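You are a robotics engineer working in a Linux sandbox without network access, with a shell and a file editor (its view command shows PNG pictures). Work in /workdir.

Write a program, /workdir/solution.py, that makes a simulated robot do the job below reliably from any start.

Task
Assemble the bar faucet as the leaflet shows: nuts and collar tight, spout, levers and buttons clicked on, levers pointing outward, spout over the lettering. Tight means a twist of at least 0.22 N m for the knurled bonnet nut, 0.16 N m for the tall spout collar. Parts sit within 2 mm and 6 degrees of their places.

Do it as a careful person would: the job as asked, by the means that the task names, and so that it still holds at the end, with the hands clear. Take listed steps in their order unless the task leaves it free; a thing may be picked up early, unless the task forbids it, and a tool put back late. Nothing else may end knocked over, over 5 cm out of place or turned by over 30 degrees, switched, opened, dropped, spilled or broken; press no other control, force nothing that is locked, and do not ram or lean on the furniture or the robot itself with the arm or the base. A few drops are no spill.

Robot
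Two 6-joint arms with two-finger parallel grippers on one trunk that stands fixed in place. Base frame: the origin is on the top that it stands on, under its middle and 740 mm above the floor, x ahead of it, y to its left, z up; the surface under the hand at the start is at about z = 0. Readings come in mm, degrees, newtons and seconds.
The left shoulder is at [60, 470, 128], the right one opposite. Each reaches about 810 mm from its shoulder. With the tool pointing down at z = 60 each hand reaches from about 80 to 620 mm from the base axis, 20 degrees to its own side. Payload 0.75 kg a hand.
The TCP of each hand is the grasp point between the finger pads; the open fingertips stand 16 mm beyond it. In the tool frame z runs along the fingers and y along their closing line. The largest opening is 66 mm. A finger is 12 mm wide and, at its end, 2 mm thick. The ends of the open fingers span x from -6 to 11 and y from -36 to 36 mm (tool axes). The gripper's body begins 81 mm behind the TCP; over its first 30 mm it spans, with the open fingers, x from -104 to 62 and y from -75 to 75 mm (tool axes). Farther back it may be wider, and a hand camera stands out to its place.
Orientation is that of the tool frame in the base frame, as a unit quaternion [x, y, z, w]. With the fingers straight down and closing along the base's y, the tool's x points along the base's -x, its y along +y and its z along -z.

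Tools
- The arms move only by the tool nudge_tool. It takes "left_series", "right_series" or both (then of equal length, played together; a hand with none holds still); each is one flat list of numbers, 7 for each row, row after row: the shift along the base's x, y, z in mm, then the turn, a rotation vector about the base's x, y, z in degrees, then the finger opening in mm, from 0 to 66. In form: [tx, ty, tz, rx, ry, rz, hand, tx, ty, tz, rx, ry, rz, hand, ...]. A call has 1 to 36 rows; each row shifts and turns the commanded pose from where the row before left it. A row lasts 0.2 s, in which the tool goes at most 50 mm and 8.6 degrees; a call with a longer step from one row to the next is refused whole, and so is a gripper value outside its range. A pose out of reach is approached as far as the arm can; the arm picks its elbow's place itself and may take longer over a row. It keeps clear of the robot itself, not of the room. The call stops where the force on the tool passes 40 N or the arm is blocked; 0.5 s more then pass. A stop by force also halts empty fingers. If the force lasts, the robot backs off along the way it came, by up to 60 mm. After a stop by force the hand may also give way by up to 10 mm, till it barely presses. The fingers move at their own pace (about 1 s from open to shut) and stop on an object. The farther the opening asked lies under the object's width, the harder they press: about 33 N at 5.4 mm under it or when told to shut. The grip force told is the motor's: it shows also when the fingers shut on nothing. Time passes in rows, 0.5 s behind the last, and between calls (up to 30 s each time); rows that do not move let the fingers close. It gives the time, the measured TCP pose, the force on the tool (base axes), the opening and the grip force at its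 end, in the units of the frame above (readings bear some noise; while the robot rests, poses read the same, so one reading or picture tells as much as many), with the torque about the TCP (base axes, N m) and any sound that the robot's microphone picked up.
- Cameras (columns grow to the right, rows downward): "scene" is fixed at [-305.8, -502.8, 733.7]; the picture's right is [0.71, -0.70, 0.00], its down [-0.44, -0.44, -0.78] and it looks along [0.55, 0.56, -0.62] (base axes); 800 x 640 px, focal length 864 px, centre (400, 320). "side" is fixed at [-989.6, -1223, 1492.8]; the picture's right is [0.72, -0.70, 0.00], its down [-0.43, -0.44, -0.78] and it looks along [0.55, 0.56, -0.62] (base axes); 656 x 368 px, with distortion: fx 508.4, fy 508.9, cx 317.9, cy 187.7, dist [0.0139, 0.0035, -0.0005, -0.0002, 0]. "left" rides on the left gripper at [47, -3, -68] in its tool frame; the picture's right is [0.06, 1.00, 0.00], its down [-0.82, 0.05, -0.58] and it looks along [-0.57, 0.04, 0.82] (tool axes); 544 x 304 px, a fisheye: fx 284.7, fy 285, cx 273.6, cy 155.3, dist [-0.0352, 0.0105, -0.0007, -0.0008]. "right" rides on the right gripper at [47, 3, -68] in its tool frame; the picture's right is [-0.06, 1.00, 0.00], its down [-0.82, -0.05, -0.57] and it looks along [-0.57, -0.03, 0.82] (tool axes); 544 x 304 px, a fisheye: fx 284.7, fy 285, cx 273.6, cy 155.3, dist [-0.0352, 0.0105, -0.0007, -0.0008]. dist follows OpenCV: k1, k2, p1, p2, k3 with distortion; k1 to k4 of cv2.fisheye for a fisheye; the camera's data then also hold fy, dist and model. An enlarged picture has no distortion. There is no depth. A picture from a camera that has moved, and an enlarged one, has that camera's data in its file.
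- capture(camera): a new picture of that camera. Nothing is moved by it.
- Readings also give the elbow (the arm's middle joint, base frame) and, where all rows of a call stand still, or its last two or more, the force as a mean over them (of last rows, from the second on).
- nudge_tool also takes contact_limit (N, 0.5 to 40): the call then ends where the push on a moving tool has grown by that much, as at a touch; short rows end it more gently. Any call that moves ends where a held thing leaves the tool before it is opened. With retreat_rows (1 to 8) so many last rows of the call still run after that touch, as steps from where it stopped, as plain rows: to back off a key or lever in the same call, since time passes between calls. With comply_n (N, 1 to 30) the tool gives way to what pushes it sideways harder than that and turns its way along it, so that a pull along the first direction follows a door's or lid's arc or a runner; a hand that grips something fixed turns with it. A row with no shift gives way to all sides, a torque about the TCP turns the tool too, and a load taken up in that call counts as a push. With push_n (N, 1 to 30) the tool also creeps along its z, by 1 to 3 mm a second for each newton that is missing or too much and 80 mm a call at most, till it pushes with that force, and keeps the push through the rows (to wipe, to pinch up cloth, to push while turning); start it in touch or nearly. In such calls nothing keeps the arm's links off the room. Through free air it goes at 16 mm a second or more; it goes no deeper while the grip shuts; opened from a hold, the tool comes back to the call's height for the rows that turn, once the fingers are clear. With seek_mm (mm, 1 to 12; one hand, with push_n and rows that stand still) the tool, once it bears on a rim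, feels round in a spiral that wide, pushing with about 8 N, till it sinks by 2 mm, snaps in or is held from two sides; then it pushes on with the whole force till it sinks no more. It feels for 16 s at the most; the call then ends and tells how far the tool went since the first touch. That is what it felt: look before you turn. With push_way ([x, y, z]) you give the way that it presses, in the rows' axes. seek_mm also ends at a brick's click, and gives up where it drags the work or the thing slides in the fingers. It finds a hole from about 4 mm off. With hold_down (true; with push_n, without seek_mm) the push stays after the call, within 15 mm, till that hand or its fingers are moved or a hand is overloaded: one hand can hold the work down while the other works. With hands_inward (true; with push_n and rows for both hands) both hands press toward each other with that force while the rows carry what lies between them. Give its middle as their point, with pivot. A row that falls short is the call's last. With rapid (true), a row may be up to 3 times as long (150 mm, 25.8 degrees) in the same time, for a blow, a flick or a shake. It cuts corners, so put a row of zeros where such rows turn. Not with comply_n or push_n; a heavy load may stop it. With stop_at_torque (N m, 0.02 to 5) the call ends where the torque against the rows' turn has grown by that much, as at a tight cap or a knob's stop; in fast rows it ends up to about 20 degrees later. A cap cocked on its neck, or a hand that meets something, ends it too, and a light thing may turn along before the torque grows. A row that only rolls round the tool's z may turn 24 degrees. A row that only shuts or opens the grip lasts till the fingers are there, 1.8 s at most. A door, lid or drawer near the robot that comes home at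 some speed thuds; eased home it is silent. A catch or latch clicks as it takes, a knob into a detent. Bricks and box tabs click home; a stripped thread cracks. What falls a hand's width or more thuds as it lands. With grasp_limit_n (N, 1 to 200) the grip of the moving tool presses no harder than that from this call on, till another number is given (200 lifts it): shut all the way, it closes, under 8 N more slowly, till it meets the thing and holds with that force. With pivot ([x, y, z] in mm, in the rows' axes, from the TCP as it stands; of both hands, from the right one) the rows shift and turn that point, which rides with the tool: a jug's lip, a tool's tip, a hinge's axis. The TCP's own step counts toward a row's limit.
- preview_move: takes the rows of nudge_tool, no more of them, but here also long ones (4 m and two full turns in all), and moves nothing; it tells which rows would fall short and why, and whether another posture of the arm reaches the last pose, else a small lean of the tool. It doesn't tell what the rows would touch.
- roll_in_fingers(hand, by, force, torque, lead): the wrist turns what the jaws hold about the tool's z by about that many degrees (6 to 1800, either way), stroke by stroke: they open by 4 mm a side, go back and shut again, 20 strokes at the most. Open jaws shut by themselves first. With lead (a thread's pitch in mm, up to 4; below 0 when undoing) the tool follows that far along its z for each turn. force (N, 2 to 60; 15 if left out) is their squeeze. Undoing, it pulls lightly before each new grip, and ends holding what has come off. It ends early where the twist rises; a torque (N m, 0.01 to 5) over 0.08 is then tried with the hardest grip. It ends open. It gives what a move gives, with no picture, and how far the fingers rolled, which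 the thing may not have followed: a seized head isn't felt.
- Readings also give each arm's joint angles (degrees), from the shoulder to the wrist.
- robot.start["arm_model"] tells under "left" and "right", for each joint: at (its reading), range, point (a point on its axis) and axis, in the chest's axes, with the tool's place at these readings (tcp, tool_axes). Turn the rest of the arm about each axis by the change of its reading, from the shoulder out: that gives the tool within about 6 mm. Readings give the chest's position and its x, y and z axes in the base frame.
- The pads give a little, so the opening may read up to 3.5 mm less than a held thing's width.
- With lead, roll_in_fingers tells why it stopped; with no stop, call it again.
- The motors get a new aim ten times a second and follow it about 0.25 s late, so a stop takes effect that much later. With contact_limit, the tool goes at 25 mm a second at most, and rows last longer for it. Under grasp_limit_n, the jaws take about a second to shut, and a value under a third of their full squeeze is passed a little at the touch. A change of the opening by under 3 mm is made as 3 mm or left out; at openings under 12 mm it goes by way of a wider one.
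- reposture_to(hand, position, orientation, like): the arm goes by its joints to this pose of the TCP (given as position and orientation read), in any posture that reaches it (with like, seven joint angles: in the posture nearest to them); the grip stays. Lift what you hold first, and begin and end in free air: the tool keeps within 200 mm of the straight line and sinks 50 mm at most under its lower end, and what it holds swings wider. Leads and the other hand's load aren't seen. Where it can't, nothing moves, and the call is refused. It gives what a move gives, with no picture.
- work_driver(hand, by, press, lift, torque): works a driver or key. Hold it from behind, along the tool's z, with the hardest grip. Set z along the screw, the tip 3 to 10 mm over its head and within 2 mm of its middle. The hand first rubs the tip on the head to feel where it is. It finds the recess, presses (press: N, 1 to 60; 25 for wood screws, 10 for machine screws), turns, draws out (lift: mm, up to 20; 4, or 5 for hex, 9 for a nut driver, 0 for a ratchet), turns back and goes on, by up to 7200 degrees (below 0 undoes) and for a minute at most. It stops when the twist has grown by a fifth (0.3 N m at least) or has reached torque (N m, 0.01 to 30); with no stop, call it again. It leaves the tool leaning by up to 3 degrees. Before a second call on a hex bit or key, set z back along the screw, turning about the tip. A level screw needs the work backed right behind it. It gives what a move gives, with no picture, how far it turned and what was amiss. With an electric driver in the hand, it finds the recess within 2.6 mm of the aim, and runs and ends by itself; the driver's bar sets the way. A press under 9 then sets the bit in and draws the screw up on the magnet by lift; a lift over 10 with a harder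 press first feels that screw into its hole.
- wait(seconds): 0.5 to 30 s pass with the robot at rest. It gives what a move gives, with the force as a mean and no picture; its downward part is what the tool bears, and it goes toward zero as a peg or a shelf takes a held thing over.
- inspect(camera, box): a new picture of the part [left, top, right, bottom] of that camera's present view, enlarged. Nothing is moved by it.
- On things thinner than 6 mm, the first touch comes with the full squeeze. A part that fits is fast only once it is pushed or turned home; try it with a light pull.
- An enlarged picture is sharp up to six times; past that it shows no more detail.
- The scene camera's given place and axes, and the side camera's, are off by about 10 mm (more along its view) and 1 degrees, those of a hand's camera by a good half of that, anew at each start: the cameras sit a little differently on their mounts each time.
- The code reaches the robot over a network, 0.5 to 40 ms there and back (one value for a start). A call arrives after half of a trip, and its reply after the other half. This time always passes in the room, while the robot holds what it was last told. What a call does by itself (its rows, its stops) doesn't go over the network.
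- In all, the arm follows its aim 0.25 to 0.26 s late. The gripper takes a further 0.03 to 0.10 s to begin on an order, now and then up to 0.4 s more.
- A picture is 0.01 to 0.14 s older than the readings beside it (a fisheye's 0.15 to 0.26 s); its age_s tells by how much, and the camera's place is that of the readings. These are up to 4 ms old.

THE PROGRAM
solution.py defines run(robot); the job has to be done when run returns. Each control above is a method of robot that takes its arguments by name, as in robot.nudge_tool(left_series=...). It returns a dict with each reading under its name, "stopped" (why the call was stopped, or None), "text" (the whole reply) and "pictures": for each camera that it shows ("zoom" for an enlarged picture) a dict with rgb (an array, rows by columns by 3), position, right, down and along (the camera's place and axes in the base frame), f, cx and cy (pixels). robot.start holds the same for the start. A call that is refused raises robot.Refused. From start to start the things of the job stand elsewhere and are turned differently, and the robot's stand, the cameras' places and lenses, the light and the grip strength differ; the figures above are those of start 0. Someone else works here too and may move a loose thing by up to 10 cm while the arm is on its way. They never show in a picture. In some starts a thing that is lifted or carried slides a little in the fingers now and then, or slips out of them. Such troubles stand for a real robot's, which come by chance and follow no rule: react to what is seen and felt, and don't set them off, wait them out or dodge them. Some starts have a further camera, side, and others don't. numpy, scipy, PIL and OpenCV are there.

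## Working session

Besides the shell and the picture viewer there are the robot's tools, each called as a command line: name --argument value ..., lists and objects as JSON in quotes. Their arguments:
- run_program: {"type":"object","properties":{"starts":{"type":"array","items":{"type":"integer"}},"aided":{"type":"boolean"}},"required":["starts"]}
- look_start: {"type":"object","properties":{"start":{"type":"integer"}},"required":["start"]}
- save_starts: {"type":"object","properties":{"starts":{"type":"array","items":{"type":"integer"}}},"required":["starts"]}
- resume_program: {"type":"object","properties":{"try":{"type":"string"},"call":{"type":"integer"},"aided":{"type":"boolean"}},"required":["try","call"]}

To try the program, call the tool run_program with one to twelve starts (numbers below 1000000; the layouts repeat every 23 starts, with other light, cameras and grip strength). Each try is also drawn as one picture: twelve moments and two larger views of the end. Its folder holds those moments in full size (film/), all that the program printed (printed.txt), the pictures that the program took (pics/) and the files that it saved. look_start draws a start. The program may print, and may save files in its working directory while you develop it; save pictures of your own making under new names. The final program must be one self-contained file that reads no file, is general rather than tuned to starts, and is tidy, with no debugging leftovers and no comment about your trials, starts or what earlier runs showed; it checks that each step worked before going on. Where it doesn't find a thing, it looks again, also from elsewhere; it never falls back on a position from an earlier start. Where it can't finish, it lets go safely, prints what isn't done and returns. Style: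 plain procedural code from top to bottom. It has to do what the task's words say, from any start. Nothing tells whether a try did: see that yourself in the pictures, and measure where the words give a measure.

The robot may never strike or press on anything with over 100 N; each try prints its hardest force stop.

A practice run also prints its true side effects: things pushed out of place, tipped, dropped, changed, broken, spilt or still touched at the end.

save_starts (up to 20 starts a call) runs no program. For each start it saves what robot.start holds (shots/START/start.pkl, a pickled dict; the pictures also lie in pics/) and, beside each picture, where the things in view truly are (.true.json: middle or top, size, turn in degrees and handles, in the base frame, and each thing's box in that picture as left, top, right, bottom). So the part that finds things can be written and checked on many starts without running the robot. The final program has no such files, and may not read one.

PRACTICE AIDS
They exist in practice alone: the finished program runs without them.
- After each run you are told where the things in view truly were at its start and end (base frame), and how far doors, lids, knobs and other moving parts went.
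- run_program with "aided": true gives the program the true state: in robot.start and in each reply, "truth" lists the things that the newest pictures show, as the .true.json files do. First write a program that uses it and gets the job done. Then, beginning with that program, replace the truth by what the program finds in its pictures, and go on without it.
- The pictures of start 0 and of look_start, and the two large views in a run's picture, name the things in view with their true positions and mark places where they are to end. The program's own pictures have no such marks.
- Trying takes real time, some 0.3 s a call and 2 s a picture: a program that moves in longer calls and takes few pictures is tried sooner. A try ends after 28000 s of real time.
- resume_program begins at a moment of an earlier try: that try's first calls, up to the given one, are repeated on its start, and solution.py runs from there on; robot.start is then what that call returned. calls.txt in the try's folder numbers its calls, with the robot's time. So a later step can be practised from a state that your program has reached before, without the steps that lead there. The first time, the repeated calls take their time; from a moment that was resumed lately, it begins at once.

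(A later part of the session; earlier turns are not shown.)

run_program --starts '[300,301,302,303,304,305,306,307,308,309,310,317]'

```text
start 300: the program ran to its end; ended at 1427 s after 963 calls; force stops 0; side effects: none; picture: runs/045_start300/film.png
truly, at the start (base frame, mm): brass tap body middle [330.0, -1.0, 36.0], turned -88.0 degrees; chrome deck cover middle [370.0, 246.0, 18.0], turned 180.0 degrees; seat seal middle [206.0, 30.0, 5.0], turned 147.0 degrees; seat seal middle [163.0, 114.0, 5.0], turned -106.0 degrees; seat seal middle [219.0, 141.0, 10.0], turned 35.0 degrees; valve cartridge middle [320.0, 307.0, 33.0], turned -88.0 degrees; valve cartridge middle [197.0, 231.0, 23.0], turned 9.0 degrees; knurled bonnet nut middle [172.0, -284.0, 16.0], turned 8.0 degrees; knurled bonnet nut middle [479.0, -336.0, 16.0], turned 156.0 degrees; tall spout collar middle [211.0, -47.0, 18.0], turned 13.0 degrees; red banded lever middle [310.0, -202.0, 24.0], turned -90.0 degrees; blue banded lever middle [163.0, -136.0, 14.0], turned -160.0 degrees; index button middle [430.0, -165.0, 16.0], turned -90.0 degrees; index button middle [430.0, -225.0, 16.0], turned -90.0 degrees; gooseneck spout middle [375.0, -310.0, 100.0], turned -90.0 degrees; valve parts board middle [332.0, 263.0, 5.0], turned -88.0 degrees
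truly, at the end (base frame, mm): brass tap body middle [328.0, -1.0, 36.0], turned -88.0 degrees; chrome deck cover middle [329.0, -1.0, 44.0], turned 92.0 degrees; seat seal middle [329.0, -1.0, 51.0], turned 116.0 degrees; seat seal middle [327.0, 50.0, 51.0], turned -89.0 degrees; seat seal middle [331.0, -51.0, 51.0], turned 63.0 degrees; valve cartridge middle [327.0, 50.0, 80.0], turned -116.0 degrees; valve cartridge middle [330.0, -52.0, 80.0], turned 26.0 degrees; knurled bonnet nut middle [327.0, 50.0, 70.0], turned -16.0 degrees; knurled bonnet nut middle [330.0, -51.0, 70.0], turned 176.0 degrees; tall spout collar middle [328.0, -1.0, 76.0], turned 81.0 degrees; red banded lever middle [326.0, 75.0, 101.0], turned -88.0 degrees; blue banded lever middle [330.0, -76.0, 101.0], turned -90.0 degrees; index button middle [327.0, 50.0, 116.0], turned -43.0 degrees; index button middle [330.0, -51.0, 116.0], turned -58.0 degrees; gooseneck spout middle [287.0, -2.0, 146.0], turned -88.0 degrees; valve parts board middle [332.0, 263.0, 5.0], turned -88.0 degrees
The faucet is assembled.
calls 963 pics 327 real 2422 cpu 226

start 301: the program ran to its end; ended at 1842 s after 1348 calls; force stops 0; side effects: none; picture: runs/045_start301/film.png
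truly, at the start (base frame, mm): brass tap body middle [275.0, -40.0, 36.0], turned -90.0 degrees; chrome deck cover middle [112.0, 312.0, 8.0], turned -114.0 degrees; seat seal middle [173.0, 56.0, 5.0], turned -59.0 degrees; seat seal middle [366.0, 9.0, 5.0], turned -154.0 degrees; seat seal middle [205.0, 381.0, 5.0], turned -103.0 degrees; valve cartridge middle [275.0, 255.0, 33.0], turned -90.0 degrees; valve cartridge middle [365.0, 79.0, 23.0], turned 113.0 degrees; knurled bonnet nut middle [409.0, -87.0, 16.0], turned -84.0 degrees; knurled bonnet nut middle [230.0, -431.0, 16.0], turned -109.0 degrees; tall spout collar middle [66.0, -298.0, 18.0], turned -33.0 degrees; red banded lever middle [260.0, -252.0, 24.0], turned -90.0 degrees; blue banded lever middle [97.0, -197.0, 14.0], turned -142.0 degrees; index button middle [380.0, -215.0, 16.0], turned -90.0 degrees; index button middle [380.0, -275.0, 16.0], turned -90.0 degrees; gooseneck spout middle [325.0, -360.0, 100.0], turned -90.0 degrees; spout parts board middle [285.0, -290.0, 27.0], turned -90.0 degrees
truly, at the end (base frame, mm): brass tap body middle [275.0, -40.0, 36.0], turned -90.0 degrees; chrome deck cover middle [275.0, -39.0, 44.0], turned 90.0 degrees; seat seal middle [276.0, 11.0, 51.0], turned -103.0 degrees; seat seal middle [275.0, -40.0, 51.0], turned -96.0 degrees; seat seal middle [275.0, -91.0, 55.0], turned 8.0 degrees; valve cartridge middle [275.0, 11.0, 80.0], turned -105.0 degrees; valve cartridge middle [124.0, -60.0, 23.0], turned -133.0 degrees; knurled bonnet nut middle [409.0, -87.0, 16.0], turned -84.0 degrees; knurled bonnet nut middle [230.0, -431.0, 16.0], turned -109.0 degrees; tall spout collar middle [66.0, -298.0, 18.0], turned -33.0 degrees; red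 banded lever middle [260.0, -252.0, 24.0], turned -90.0 degrees; blue banded lever middle [97.0, -197.0, 14.0], turned -142.0 degrees; index button middle [380.0, -215.0, 16.0], turned -90.0 degrees; index button middle [380.0, -275.0, 16.0], turned -90.0 degrees; gooseneck spout middle [325.0, -360.0, 100.0], turned -90.0 degrees; spout parts board middle [285.0, -290.0, 27.0], turned -90.0 degrees
#476 cart-1: the cartridge does not go on
#560 cart-1: the cartridge does not go on
#643 cart-1: the cartridge does not go on
#717 cart-1: the cartridge does not go on
#792 cart-1: the cartridge does not go on
#868 cart-1: the cartridge does not go on
#951 cart-1: the cartridge does not go on
#1027 cart-1: the cartridge does not go on
#1098 cart-1: the cartridge does not go on
#1173 cart-1: the cartridge does not go on
#1253 cart-1: the cartridge does not go on
#1329 cart-1: the cartridge does not go on
Not done: the cartridge at the cold port, the nut at the hot port, the nut at the cold port, the collar at the middle port, the red lever at the hot port, the blue lever at the cold port, the red button at the hot port, the blue button at the cold port, the spout at the middle port.
calls 1348 pics 460 real 3017 cpu 295

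start 302: the program ran to its end; ended at 1494 s after 1002 calls; force stops 1, the hardest at 40 N; side effects: none; picture: runs/045_start302/film.png
truly, at the start (base frame, mm): brass tap body middle [307.0, 2.0, 36.0], turned -90.0 degrees; chrome deck cover middle [476.0, 299.0, 17.0], turned -165.0 degrees; seat seal middle [319.0, 453.0, 5.0], turned -105.0 degrees; seat seal middle [336.0, 125.0, 5.0], turned -64.0 degrees; seat seal middle [174.0, 137.0, 5.0], turned -140.0 degrees; valve cartridge middle [335.0, 301.0, 33.0], turned -88.0 degrees; valve cartridge middle [189.0, 183.0, 23.0], turned 129.0 degrees; knurled bonnet nut middle [253.0, -408.0, 16.0], turned 57.0 degrees; knurled bonnet nut middle [517.0, -249.0, 16.0], turned 47.0 degrees; tall spout collar middle [172.0, -251.0, 18.0], turned -53.0 degrees; red banded lever middle [310.0, -202.0, 24.0], turned -90.0 degrees; blue banded lever middle [166.0, -366.0, 14.0], turned -148.0 degrees; index button middle [430.0, -165.0, 16.0], turned -90.0 degrees; index button middle [430.0, -225.0, 16.0], turned -90.0 degrees; gooseneck spout middle [375.0, -310.0, 100.0], turned -90.0 degrees; spout parts board middle [335.0, -240.0, 27.0], turned -90.0 degrees
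truly, at the end (base frame, mm): brass tap body middle [303.0, 5.0, 36.0], turned -89.0 degrees; chrome deck cover middle [303.0, 5.0, 44.0], turned -89.0 degrees; seat seal middle [304.0, -45.0, 51.0], turned 152.0 degrees; seat seal middle [303.0, 5.0, 51.0], turned -102.0 degrees; valve cartridge middle [303.0, 56.0, 80.0], turned -117.0 degrees; valve cartridge middle [304.0, -45.0, 80.0], turned 84.0 degrees; knurled bonnet nut middle [304.0, -45.0, 70.0], turned 123.0 degrees; knurled bonnet nut middle [302.0, 56.0, 70.0], turned 82.0 degrees; tall spout collar middle [303.0, 5.0, 76.0], turned -75.0 degrees; red banded lever middle [302.0, 81.0, 101.0], turned -90.0 degrees; blue banded lever middle [304.0, -70.0, 101.0], turned -89.0 degrees; index button middle [302.0, 56.0, 116.0], turned -45.0 degrees; index button middle [304.0, -45.0, 116.0], turned -72.0 degrees; gooseneck spout middle [262.0, 5.0, 146.0], turned -89.0 degrees; valve parts board middle [347.0, 256.0, 5.0], turned -88.0 degrees; spout parts board middle [335.0, -240.0, 27.0], turned -90.0 degrees
The faucet is assembled.
calls 1002 pics 353 real 2598 cpu 266

start 303: the program ran to its end; ended at 1962 s after 1317 calls; force stops 0; side effects: none; picture: runs/045_start303/film.png
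truly, at the start (base frame, mm): brass tap body middle [321.0, 10.0, 36.0], turned -92.0 degrees; chrome deck cover middle [490.0, 291.0, 15.0], turned -21.0 degrees; seat seal middle [175.0, 429.0, 5.0], turned 40.0 degrees; seat seal middle [212.0, 1.0, 5.0], turned 53.0 degrees; seat seal middle [278.0, 378.0, 9.0], turned -145.0 degrees; valve cartridge middle [325.0, 305.0, 33.0], turned -90.0 degrees; valve cartridge middle [398.0, 154.0, 33.0], turned 80.0 degrees; knurled bonnet nut middle [329.0, -371.0, 16.0], turned 30.0 degrees; knurled bonnet nut middle [213.0, -68.0, 16.0], turned -81.0 degrees; tall spout collar middle [232.0, -382.0, 18.0], turned -175.0 degrees; red banded lever middle [310.0, -202.0, 24.0], turned -90.0 degrees; blue banded lever middle [452.0, 47.0, 14.0], turned -118.0 degrees; index button middle [430.0, -165.0, 16.0], turned -90.0 degrees; index button middle [430.0, -225.0, 16.0], turned -90.0 degrees; gooseneck spout middle [375.0, -310.0, 100.0], turned -90.0 degrees; spout parts board middle [335.0, -240.0, 27.0], turned -90.0 degrees
truly, at the end (base frame, mm): brass tap body middle [315.0, 8.0, 36.0], turned -92.0 degrees; chrome deck cover middle [315.0, 9.0, 44.0], turned -92.0 degrees; seat seal middle [316.0, 8.0, 51.0], turned -93.0 degrees; seat seal middle [317.0, 59.0, 51.0], turned 76.0 degrees; valve cartridge middle [314.0, -42.0, 80.0], turned -137.0 degrees; valve cartridge middle [317.0, 59.0, 80.0], turned 92.0 degrees; knurled bonnet nut middle [313.0, -42.0, 70.0], turned -162.0 degrees; knurled bonnet nut middle [317.0, 59.0, 70.0], turned -147.0 degrees; tall spout collar middle [315.0, 8.0, 76.0], turned 84.0 degrees; red banded lever middle [317.0, 84.0, 101.0], turned -91.0 degrees; blue banded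 lever middle [309.0, -67.0, 101.0], turned -100.0 degrees; index button middle [317.0, 59.0, 116.0], turned -45.0 degrees; index button middle [313.0, -42.0, 116.0], turned -58.0 degrees; gooseneck spout middle [274.0, 11.0, 146.0], turned -94.0 degrees; valve parts board middle [335.0, 260.0, 5.0], turned -90.0 degrees; spout parts board middle [335.0, -240.0, 27.0], turned -90.0 degrees
#917 leve-1: the right arm cannot reach there
#1001 leve-1: the right arm cannot reach there
#1083 leve-1: the right arm cannot reach there
The faucet is assembled.
calls 1317 pics 424 real 3242 cpu 283

start 304: the program ran to its end; ended at 1442 s after 976 calls; force stops 0; side effects: none; picture: runs/045_start304/film.png
truly, at the start (base frame, mm): brass tap body middle [289.0, -30.0, 36.0], turned -94.0 degrees; chrome deck cover middle [408.0, 286.0, 18.0], turned 12.0 degrees; seat seal middle [39.0, 163.0, 5.0], turned -63.0 degrees; seat seal middle [363.0, 205.0, 15.0], turned -74.0 degrees; seat seal middle [96.0, 144.0, 5.0], turned -64.0 degrees; valve cartridge middle [281.0, 260.0, 33.0], turned -89.0 degrees; valve cartridge middle [133.0, 319.0, 23.0], turned -15.0 degrees; knurled bonnet nut middle [173.0, -247.0, 26.0], turned -48.0 degrees; knurled bonnet nut middle [141.0, -186.0, 21.0], turned 172.0 degrees; tall spout collar middle [458.0, -302.0, 18.0], turned 89.0 degrees; red banded lever middle [260.0, -252.0, 24.0], turned -90.0 degrees; blue banded lever middle [460.0, -380.0, 14.0], turned -32.0 degrees; index button middle [380.0, -215.0, 16.0], turned -90.0 degrees; index button middle [380.0, -275.0, 16.0], turned -90.0 degrees; gooseneck spout middle [325.0, -360.0, 100.0], turned -90.0 degrees; valve parts board middle [292.0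, 215.0, 5.0], turned -89.0 degrees
truly, at the end (base frame, mm): brass tap body middle [286.0, -29.0, 36.0], turned -94.0 degrees; chrome deck cover middle [286.0, -28.0, 44.0], turned -94.0 degrees; seat seal middle [286.0, -29.0, 51.0], turned -39.0 degrees; valve cartridge middle [290.0, 21.0, 80.0], turned -103.0 degrees; valve cartridge middle [283.0, -79.0, 80.0], turned 104.0 degrees; knurled bonnet nut middle [283.0, -80.0, 70.0], turned -80.0 degrees; knurled bonnet nut middle [290.0, 22.0, 70.0], turned -40.0 degrees; tall spout collar middle [286.0, -29.0, 76.0], turned -86.0 degrees; red banded lever middle [292.0, 46.0, 101.0], turned -94.0 degrees; blue banded lever middle [281.0, -104.0, 101.0], turned -94.0 degrees; index button middle [290.0, 22.0, 116.0], turned -3.0 degrees; index button middle [283.0, -80.0, 116.0], turned -68.0 degrees; gooseneck spout middle [245.0, -25.0, 146.0], turned -95.0 degrees; spout parts board middle [285.0, -290.0, 27.0], turned -90.0 degrees; valve parts board middle [292.0, 215.0, 5.0], turned -89.0 degrees; leaflet middle [565.0, -4.0, 133.0], turned -89.0 degrees
#182 cove0: the cover slipped out of the fingers
#356 cart1: the cartridge is no longer there
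The faucet is assembled.
calls 976 pics 353 real 2503 cpu 236

start 305: the program ran to its end; ended at 1558 s after 1035 calls; force stops 1, the hardest at 40 N; side effects: none; picture: runs/045_start305/film.png
truly, at the start (base frame, mm): brass tap body middle [302.0, -44.0, 36.0], turned -88.0 degrees; chrome deck cover middle [416.0, 236.0, 17.0], turned -158.0 degrees; seat seal middle [197.0, 168.0, 15.0], turned 180.0 degrees; seat seal middle [133.0, 218.0, 5.0], turned -170.0 degrees; seat seal middle [408.0, -96.0, 5.0], turned -15.0 degrees; valve cartridge middle [275.0, 255.0, 33.0], turned -90.0 degrees; valve cartridge middle [139.0, 164.0, 23.0], turned -161.0 degrees; knurled bonnet nut middle [125.0, -296.0, 16.0], turned 160.0 degrees; knurled bonnet nut middle [326.0, -427.0, 16.0], turned -153.0 degrees; tall spout collar middle [176.0, -154.0, 18.0], turned 121.0 degrees; red banded lever middle [260.0, -252.0, 24.0], turned -90.0 degrees; blue banded lever middle [455.0, -392.0, 14.0], turned -42.0 degrees; index button middle [380.0, -215.0, 16.0], turned -90.0 degrees; index button middle [380.0, -275.0, 16.0], turned -90.0 degrees; gooseneck spout middle [325.0, -360.0, 100.0], turned -90.0 degrees; spout parts board middle [285.0, -290.0, 27.0], turned -90.0 degrees
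truly, at the end (base frame, mm): brass tap body middle [298.0, -47.0, 36.0], turned -89.0 degrees; chrome deck cover middle [298.0, -47.0, 44.0], turned -89.0 degrees; valve cartridge middle [297.0, 5.0, 80.0], turned -103.0 degrees; valve cartridge middle [299.0, -97.0, 80.0], turned -174.0 degrees; knurled bonnet nut middle [297.0, 4.0, 70.0], turned -179.0 degrees; knurled bonnet nut middle [299.0, -97.0, 70.0], turned -27.0 degrees; tall spout collar middle [298.0, -47.0, 76.0], turned -87.0 degrees; red banded lever middle [297.0, 29.0, 101.0], turned -89.0 degrees; blue banded lever middle [300.0, -122.0, 101.0], turned -89.0 degrees; index button middle [297.0, 4.0, 116.0], turned -58.0 degrees; index button middle [299.0, -97.0, 116.0], turned -57.0 degrees; gooseneck spout middle [257.0, -48.0, 146.0], turned -88.0 degrees; valve parts board middle [285.0, 210.0, 5.0], turned -90.0 degrees; spout parts board middle [285.0, -290.0, 27.0], turned -90.0 degrees; leaflet middle [551.0, -65.0, 133.0], turned -89.0 degrees
#187 cove0: there is no room to mount the cover as it is held
The faucet is assembled.
calls 1035 pics 378 real 2716 cpu 263

start 306: the program ran to its end; ended at 1596 s after 1062 calls; force stops 3, the hardest at 51 N; side effects: none; picture: runs/045_start306/film.png
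truly, at the start (base frame, mm): brass tap body middle [261.0, -43.0, 36.0], turned -92.0 degrees; chrome deck cover middle [370.0, 276.0, 18.0], turned 98.0 degrees; seat seal middle [142.0, 46.0, 5.0], turned 112.0 degrees; seat seal middle [434.0, -41.0, 5.0], turned 103.0 degrees; seat seal middle [105.0, 144.0, 5.0], turned 26.0 degrees; valve cartridge middle [299.0, 275.0, 33.0], turned -94.0 degrees; valve cartridge middle [256.0, 295.0, 33.0], turned -11.0 degrees; knurled bonnet nut middle [255.0, 130.0, 26.0], turned 147.0 degrees; knurled bonnet nut middle [417.0, -142.0, 16.0], turned 106.0 degrees; tall spout collar middle [231.0, -457.0, 18.0], turned -47.0 degrees; red banded lever middle [260.0, -252.0, 24.0], turned -90.0 degrees; blue banded lever middle [98.0, -310.0, 14.0], turned -136.0 degrees; index button middle [380.0, -215.0, 16.0], turned -90.0 degrees; index button middle [380.0, -275.0, 16.0], turned -90.0 degrees; gooseneck spout middle [325.0, -360.0, 100.0], turned -90.0 degrees; spout parts board middle [285.0, -290.0, 27.0], turned -90.0 degrees
truly, at the end (base frame, mm): brass tap body middle [252.0, -29.0, 36.0], turned -94.0 degrees; chrome deck cover middle [252.0, -28.0, 44.0], turned 86.0 degrees; seat seal middle [252.0, -29.0, 51.0], turned 87.0 degrees; seat seal middle [249.0, -79.0, 51.0], turned 33.0 degrees; valve cartridge middle [255.0, 22.0, 80.0], turned -101.0 degrees; valve cartridge middle [249.0, -80.0, 80.0], turned 15.0 degrees; knurled bonnet nut middle [255.0, 22.0, 70.0], turned 117.0 degrees; knurled bonnet nut middle [248.0, -79.0, 70.0], turned 106.0 degrees; tall spout collar middle [252.0, -29.0, 76.0], turned 78.0 degrees; red banded lever middle [257.0, 47.0, 101.0], turned -95.0 degrees; blue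 banded lever middle [246.0, -104.0, 101.0], turned -95.0 degrees; index button middle [255.0, 22.0, 116.0], turned -66.0 degrees; index button middle [248.0, -79.0, 116.0], turned -63.0 degrees; gooseneck spout middle [211.0, -25.0, 146.0], turned -95.0 degrees; spout parts board middle [285.0, -290.0, 27.0], turned -90.0 degrees; valve parts board middle [306.0, 229.0, 5.0], turned -94.0 degrees
#309 cart1: the cartridge is no longer there
The faucet is assembled.
calls 1062 pics 378 real 2896 cpu 275

start 307: the program ran to its end; ended at 1458 s after 957 calls; force stops 0; side effects: none; picture: runs/045_start307/film.png
truly, at the start (base frame, mm): brass tap body middle [274.0, -36.0, 36.0], turned -86.0 degrees; chrome deck cover middle [372.0, 298.0, 18.0], turned 92.0 degrees; seat seal middle [158.0, 138.0, 5.0], turned -68.0 degrees; seat seal middle [131.0, 259.0, 5.0], turned -31.0 degrees; seat seal middle [100.0, 150.0, 5.0], turned 52.0 degrees; valve cartridge middle [303.0, 252.0, 33.0], turned -90.0 degrees; valve cartridge middle [177.0, 259.0, 23.0], turned -66.0 degrees; knurled bonnet nut middle [188.0, -262.0, 26.0], turned -70.0 degrees; knurled bonnet nut middle [421.0, -123.0, 16.0], turned 134.0 degrees; tall spout collar middle [103.0, -292.0, 18.0], turned 135.0 degrees; red banded lever middle [265.0, -242.0, 24.0], turned -90.0 degrees; blue banded lever middle [271.0, -457.0, 14.0], turned -22.0 degrees; index button middle [385.0, -205.0, 16.0], turned -90.0 degrees; index button middle [385.0, -265.0, 16.0], turned -90.0 degrees; gooseneck spout middle [330.0, -350.0, 100.0], turned -90.0 degrees; valve parts board middle [313.0, 207.0, 5.0], turned -90.0 degrees
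truly, at the end (base frame, mm): brass tap body middle [271.0, -38.0, 36.0], turned -87.0 degrees; chrome deck cover middle [271.0, -39.0, 44.0], turned 93.0 degrees; seat seal middle [268.0, 12.0, 51.0], turned -57.0 degrees; seat seal middle [274.0, -89.0, 51.0], turned -147.0 degrees; seat seal middle [271.0, -38.0, 51.0], turned 108.0 degrees; valve cartridge middle [268.0, 12.0, 80.0], turned -118.0 degrees; valve cartridge middle [274.0, -89.0, 80.0], turned -19.0 degrees; knurled bonnet nut middle [274.0, -89.0, 70.0], turned -85.0 degrees; knurled bonnet nut middle [268.0, 12.0, 70.0], turned 112.0 degrees; tall spout collar middle [271.0, -38.0, 76.0], turned -70.0 degrees; red banded lever middle [266.0, 37.0, 101.0], turned -87.0 degrees; blue banded lever middle [275.0, -114.0, 101.0], turned -87.0 degrees; index button middle [268.0, 12.0, 116.0], turned -71.0 degrees; index button middle [274.0, -89.0, 116.0], turned -60.0 degrees; gooseneck spout middle [230.0, -41.0, 146.0], turned -86.0 degrees; spout parts board middle [290.0, -279.0, 27.0], turned -90.0 degrees
The faucet is assembled.
calls 957 pics 341 real 2567 cpu 250

start 308: the program ran to its end; ended at 1563 s after 1078 calls; force stops 1, the hardest at 40 N; side effects: none; picture: runs/045_start308/film.png
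truly, at the start (base frame, mm): brass tap body middle [325.0, 10.0, 36.0], turned -90.0 degrees; chrome deck cover middle [446.0, 91.0, 14.0], turned -94.0 degrees; seat seal middle [504.0, 261.0, 5.0], turned 116.0 degrees; seat seal middle [89.0, 92.0, 5.0], turned -6.0 degrees; seat seal middle [230.0, 83.0, 5.0], turned -150.0 degrees; valve cartridge middle [325.0, 305.0, 33.0], turned -90.0 degrees; valve cartridge middle [169.0, 274.0, 23.0], turned -89.0 degrees; knurled bonnet nut middle [383.0, -373.0, 16.0], turned -146.0 degrees; knurled bonnet nut middle [492.0, -275.0, 16.0], turned 120.0 degrees; tall spout collar middle [290.0, -391.0, 18.0], turned -117.0 degrees; red banded lever middle [310.0, -202.0, 24.0], turned -90.0 degrees; blue banded lever middle [451.0, -47.0, 14.0], turned -36.0 degrees; index button middle [430.0, -165.0, 16.0], turned -90.0 degrees; index button middle [430.0, -225.0, 16.0], turned -90.0 degrees; gooseneck spout middle [375.0, -310.0, 100.0], turned -90.0 degrees; valve parts board middle [335.0, 260.0, 5.0], turned -90.0 degrees
truly, at the end (base frame, mm): brass tap body middle [317.0, 17.0, 36.0], turned -87.0 degrees; chrome deck cover middle [316.0, 16.0, 44.0], turned -87.0 degrees; seat seal middle [319.0, -34.0, 51.0], turned 63.0 degrees; seat seal middle [317.0, 16.0, 51.0], turned -118.0 degrees; seat seal middle [315.0, 67.0, 51.0], turned 153.0 degrees; valve cartridge middle [315.0, 67.0, 80.0], turned -115.0 degrees; valve cartridge middle [319.0, -34.0, 80.0], turned -131.0 degrees; knurled bonnet nut middle [319.0, -34.0, 70.0], turned -37.0 degrees; knurled bonnet nut middle [315.0, 67.0, 70.0], turned -173.0 degrees; tall spout collar middle [317.0, 17.0, 76.0], turned 84.0 degrees; red banded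 lever middle [315.0, 92.0, 101.0], turned -91.0 degrees; blue banded lever middle [320.0, -59.0, 101.0], turned -87.0 degrees; index button middle [315.0, 67.0, 116.0], turned -42.0 degrees; index button middle [319.0, -34.0, 116.0], turned -48.0 degrees; gooseneck spout middle [276.0, 15.0, 146.0], turned -88.0 degrees; valve parts board middle [335.0, 260.0, 5.0], turned -90.0 degrees
#240 seal0: the seal is no longer there
The faucet is assembled.
calls 1078 pics 370 real 2688 cpu 264

start 309: the program ran to its end; ended at 1389 s after 987 calls; force stops 5, the hardest at 40 N; side effects: none; picture: runs/045_start309/film.png
truly, at the start (base frame, mm): brass tap body middle [301.0, 6.0, 36.0], turned -83.0 degrees; chrome deck cover middle [429.0, 264.0, 18.0], turned 113.0 degrees; seat seal middle [453.0, 64.0, 5.0], turned -79.0 degrees; seat seal middle [292.0, 279.0, 15.0], turned -106.0 degrees; seat seal middle [364.0, 175.0, 15.0], turned 39.0 degrees; valve cartridge middle [322.0, 324.0, 33.0], turned -83.0 degrees; valve cartridge middle [413.0, -94.0, 23.0], turned -168.0 degrees; knurled bonnet nut middle [244.0, -400.0, 16.0], turned 153.0 degrees; knurled bonnet nut middle [175.0, -133.0, 16.0], turned 117.0 degrees; tall spout collar middle [166.0, -237.0, 18.0], turned -164.0 degrees; red banded lever middle [310.0, -202.0, 24.0], turned -90.0 degrees; blue banded lever middle [370.0, -208.0, 24.0], turned -90.0 degrees; index button middle [430.0, -165.0, 16.0], turned -90.0 degrees; index button middle [430.0, -225.0, 16.0], turned -90.0 degrees; gooseneck spout middle [375.0, -310.0, 100.0], turned -90.0 degrees; spout parts board middle [335.0, -240.0, 27.0], turned -90.0 degrees
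truly, at the end (base frame, mm): brass tap body middle [299.0, 10.0, 36.0], turned -83.0 degrees; chrome deck cover middle [298.0, 10.0, 44.0], turned 97.0 degrees; seat seal middle [299.0, 10.0, 51.0], turned -51.0 degrees; seat seal middle [305.0, -40.0, 51.0], turned -11.0 degrees; valve cartridge middle [305.0, -40.0, 80.0], turned -130.0 degrees; knurled bonnet nut middle [305.0, -41.0, 70.0], turned -138.0 degrees; knurled bonnet nut middle [293.0, 60.0, 70.0], turned 128.0 degrees; tall spout collar middle [299.0, 10.0, 76.0], turned -8.0 degrees; red banded lever middle [290.0, 85.0, 101.0], turned -84.0 degrees; blue banded lever middle [308.0, -65.0, 101.0], turned -83.0 degrees; index button middle [292.0, 60.0, 116.0], turned 90.0 degrees; index button middle [430.0, -225.0, 16.0], turned -90.0 degrees; gooseneck spout middle [375.0, -310.0, 100.0], turned -90.0 degrees; valve parts board middle [337.0, 281.0, 5.0], turned -83.0 degrees; spout parts board middle [335.0, -240.0, 27.0], turned -90.0 degrees
#903 butt1: the button does not click
#910 butt1: the button does not click
#917 butt1: the button does not click
#924 butt1: the button does not click
#931 butt1: the button does not click
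#938 butt1: the button does not click
#945 butt1: the button does not click
#952 butt1: the button does not click
#959 butt1: the button does not click
#966 butt1: the button does not click
#973 butt1: the button does not click
#980 butt1: the button does not click
Not done: the red button at the hot port, the blue button at the cold port, the spout at the middle port.
calls 987 pics 351 real 2492 cpu 219

start 310: the program ran to its end; ended at 1764 s after 1125 calls; force stops 0; side effects: none; picture: runs/045_start310/film.png
truly, at the start (base frame, mm): brass tap body middle [325.0, 10.0, 36.0], turned -90.0 degrees; chrome deck cover middle [433.0, 236.0, 18.0], turned -65.0 degrees; seat seal middle [241.0, 422.0, 5.0], turned 108.0 degrees; seat seal middle [445.0, 351.0, 15.0], turned 60.0 degrees; seat seal middle [463.0, 23.0, 5.0], turned -101.0 degrees; valve cartridge middle [325.0, 305.0, 33.0], turned -90.0 degrees; valve cartridge middle [418.0, 122.0, 23.0], turned 110.0 degrees; knurled bonnet nut middle [420.0, -386.0, 16.0], turned -118.0 degrees; knurled bonnet nut middle [224.0, -281.0, 26.0], turned -176.0 degrees; tall spout collar middle [378.0, -236.0, 28.0], turned -19.0 degrees; red banded lever middle [310.0, -202.0, 24.0], turned -90.0 degrees; blue banded lever middle [272.0, -385.0, 11.0], turned -77.0 degrees; index button middle [430.0, -165.0, 16.0], turned -90.0 degrees; index button middle [430.0, -225.0, 16.0], turned -90.0 degrees; gooseneck spout middle [375.0, -310.0, 100.0], turned -90.0 degrees; spout parts board middle [335.0, -240.0, 27.0], turned -90.0 degrees
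truly, at the end (base frame, mm): brass tap body middle [323.0, 12.0, 36.0], turned -89.0 degrees; chrome deck cover middle [323.0, 13.0, 44.0], turned -90.0 degrees; seat seal middle [324.0, -39.0, 51.0], turned -56.0 degrees; seat seal middle [323.0, 63.0, 51.0], turned 18.0 degrees; seat seal middle [324.0, 12.0, 51.0], turned -120.0 degrees; valve cartridge middle [323.0, 63.0, 80.0], turned -119.0 degrees; valve cartridge middle [324.0, -39.0, 80.0], turned 62.0 degrees; knurled bonnet nut middle [324.0, -39.0, 70.0], turned -35.0 degrees; knurled bonnet nut middle [322.0, 63.0, 70.0], turned -141.0 degrees; tall spout collar middle [323.0, 12.0, 76.0], turned 51.0 degrees; red banded lever middle [358.0, -265.0, 20.0], turned -156.0 degrees; blue banded lever middle [272.0, -385.0, 11.0], turned -77.0 degrees; index button middle [430.0, -165.0, 16.0], turned -90.0 degrees; index button middle [430.0, -225.0, 16.0], turned -90.0 degrees; gooseneck spout middle [375.0, -310.0, 100.0], turned -90.0 degrees; spout parts board middle [335.0, -240.0, 27.0], turned -90.0 degrees
#719 leve1: the lever slipped out of the fingers
#734 leve1: there is no room to grip the lever
#772 leve1: there is no room to grip the lever
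#814 leve1: there is no room to grip the lever
#829 leve1: there is no room to grip the lever
#866 leve1: there is no room to grip the lever
#911 leve1: there is no room to grip the lever
#946 leve1: there is no room to grip the lever
#984 leve1: there is no room to grip the lever
#1026 leve1: there is no room to grip the lever
#1073 leve1: there is no room to grip the lever
#1118 leve1: there is no room to grip the lever
Not done: the red lever at the hot port, the blue lever at the cold port, the red button at the hot port, the blue button at the cold port, the spout at the middle port.
calls 1125 pics 575 real 3178 cpu 458

start 317: the program ran to its end; ended at 1558 s after 1021 calls; force stops 0; side effects: none; picture: runs/045_start317/film.png
truly, at the start (base frame, mm): brass tap body middle [295.0, -39.0, 36.0], turned -93.0 degrees; chrome deck cover middle [447.0, 138.0, 16.0], turned 99.0 degrees; seat seal middle [85.0, 178.0, 5.0], turned -119.0 degrees; seat seal middle [538.0, 238.0, 5.0], turned 84.0 degrees; seat seal middle [385.0, 308.0, 15.0], turned 148.0 degrees; valve cartridge middle [310.0, 263.0, 33.0], turned -87.0 degrees; valve cartridge middle [460.0, -31.0, 23.0], turned -168.0 degrees; knurled bonnet nut middle [317.0, -442.0, 16.0], turned -107.0 degrees; knurled bonnet nut middle [443.0, -164.0, 21.0], turned -117.0 degrees; tall spout collar middle [253.0, -255.0, 28.0], turned -82.0 degrees; red banded lever middle [310.0, -252.0, 24.0], turned -90.0 degrees; blue banded lever middle [446.0, -448.0, 14.0], turned -8.0 degrees; index button middle [430.0, -215.0, 16.0], turned -90.0 degrees; index button middle [430.0, -275.0, 16.0], turned -90.0 degrees; gooseneck spout middle [375.0, -360.0, 100.0], turned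 -90.0 degrees; valve parts board middle [322.0, 218.0, 5.0], turned -87.0 degrees
truly, at the end (base frame, mm): brass tap body middle [293.0, -39.0, 36.0], turned -93.0 degrees; chrome deck cover middle [293.0, -39.0, 44.0], turned -93.0 degrees; seat seal middle [293.0, -39.0, 51.0], turned -5.0 degrees; valve cartridge middle [296.0, 12.0, 80.0], turned -105.0 degrees; valve cartridge middle [291.0, -89.0, 80.0], turned 167.0 degrees; knurled bonnet nut middle [291.0, -90.0, 70.0], turned 0.0 degrees; knurled bonnet nut middle [296.0, 12.0, 70.0], turned -145.0 degrees; tall spout collar middle [293.0, -39.0, 76.0], turned -85.0 degrees; red banded lever middle [297.0, 36.0, 101.0], turned -93.0 degrees; blue banded lever middle [289.0, -115.0, 101.0], turned -93.0 degrees; index button middle [296.0, 12.0, 116.0], turned -48.0 degrees; index button middle [291.0, -90.0, 116.0], turned -66.0 degrees; gooseneck spout middle [252.0, -37.0, 146.0], turned -93.0 degrees; valve parts board middle [322.0, 218.0, 5.0], turned -87.0 degrees; spout parts board middle [335.0, -290.0, 27.0], turned -90.0 degrees; leaflet middle [612.0, -67.0, 133.0], turned -92.0 degrees
#360 cart-1: the cartridge is no longer there
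#381 cart-1: the fingers missed the cartridge
The faucet is assembled.
calls 1021 pics 354 real 2640 cpu 252
```

```bash
cd /workdir && ls && ls src dev && wc -l src/*.py && ls runs | tail -15
```

```text
dev
lg
m0.png
m1.png
m2.png
mk
pics
runs
shots
solution.py
src
start0
tr
dev:
Tb_scene1.pkl
_rs.py
a1.py
a2.py
a3.py
a4.py
a5.py
a6.py
a7.py
a8.py
a9.py
armx.py
b1.py
b2.py
b3.py
b4.py
b5.py
b6.py
b7.py
ba.py
br.py
br2.py
c1.py
c2.py
c25.py
c3.py
c4.py
c5.py
c6.py
cal.py
cal006.pkl
cfit.py
ck.py
cs.py
d1.py
d2.py
d3.py
dist.py
dz.py
e1.py
e2.py
e3.py
e4.py
e5.py
ed.py
f1.py
f2.py
f3.py
f4.py
f5.py
f6.py
few.py
final_042.py
fm.py
g1.py
g2.py
g3.py
g4.py
g5.py
gather.py
harness.py
harness_old.py
id3.py
idt.py
jr.py
kin.py
lint.py
mc.py
mcs.py
mf.py
mo.py
ms.py
mv.py
off.py
off_old.py
oldcal.pkl
pf.py
pfit.py
ph.py
pl.py
plot.py
pr.py
pr2.py
rel.py
rr.py
rs.py
show.py
sp.py
sp2.py
sv.py
t1.py
th.py
tq.py
v1.py
v2.py
vis.py
w3.py
wl.py
ws.py
ws2.py
ws3.py
x1.py
x2.py
x3.py
x4.py
x5.py
x6.py
x7.py
x8.py
xaim.py
xdrop.py
xlib.py
xprobe.py

src:
00_head.py
10_geometry.py
20_arm.py
30_vision.py
40_models.py
45_parts.py
50_calibrate.py
60_plan.py
65_survey.py
70_handle.py
80_mount.py
90_run.py
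    25 src/00_head.py
    59 src/10_geometry.py
   226 src/20_arm.py
   306 src/30_vision.py
    35 src/40_models.py
    98 src/45_parts.py
   136 src/50_calibrate.py
   140 src/60_plan.py
   312 src/65_survey.py
   289 src/70_handle.py
   363 src/80_mount.py
   126 src/90_run.py
  2115 total
044_start243
044_start245
044_start248
045_start300
045_start301
045_start302
045_start303
045_start304
045_start305
045_start306
045_start307
045_start308
045_start309
045_start310
045_start317
```

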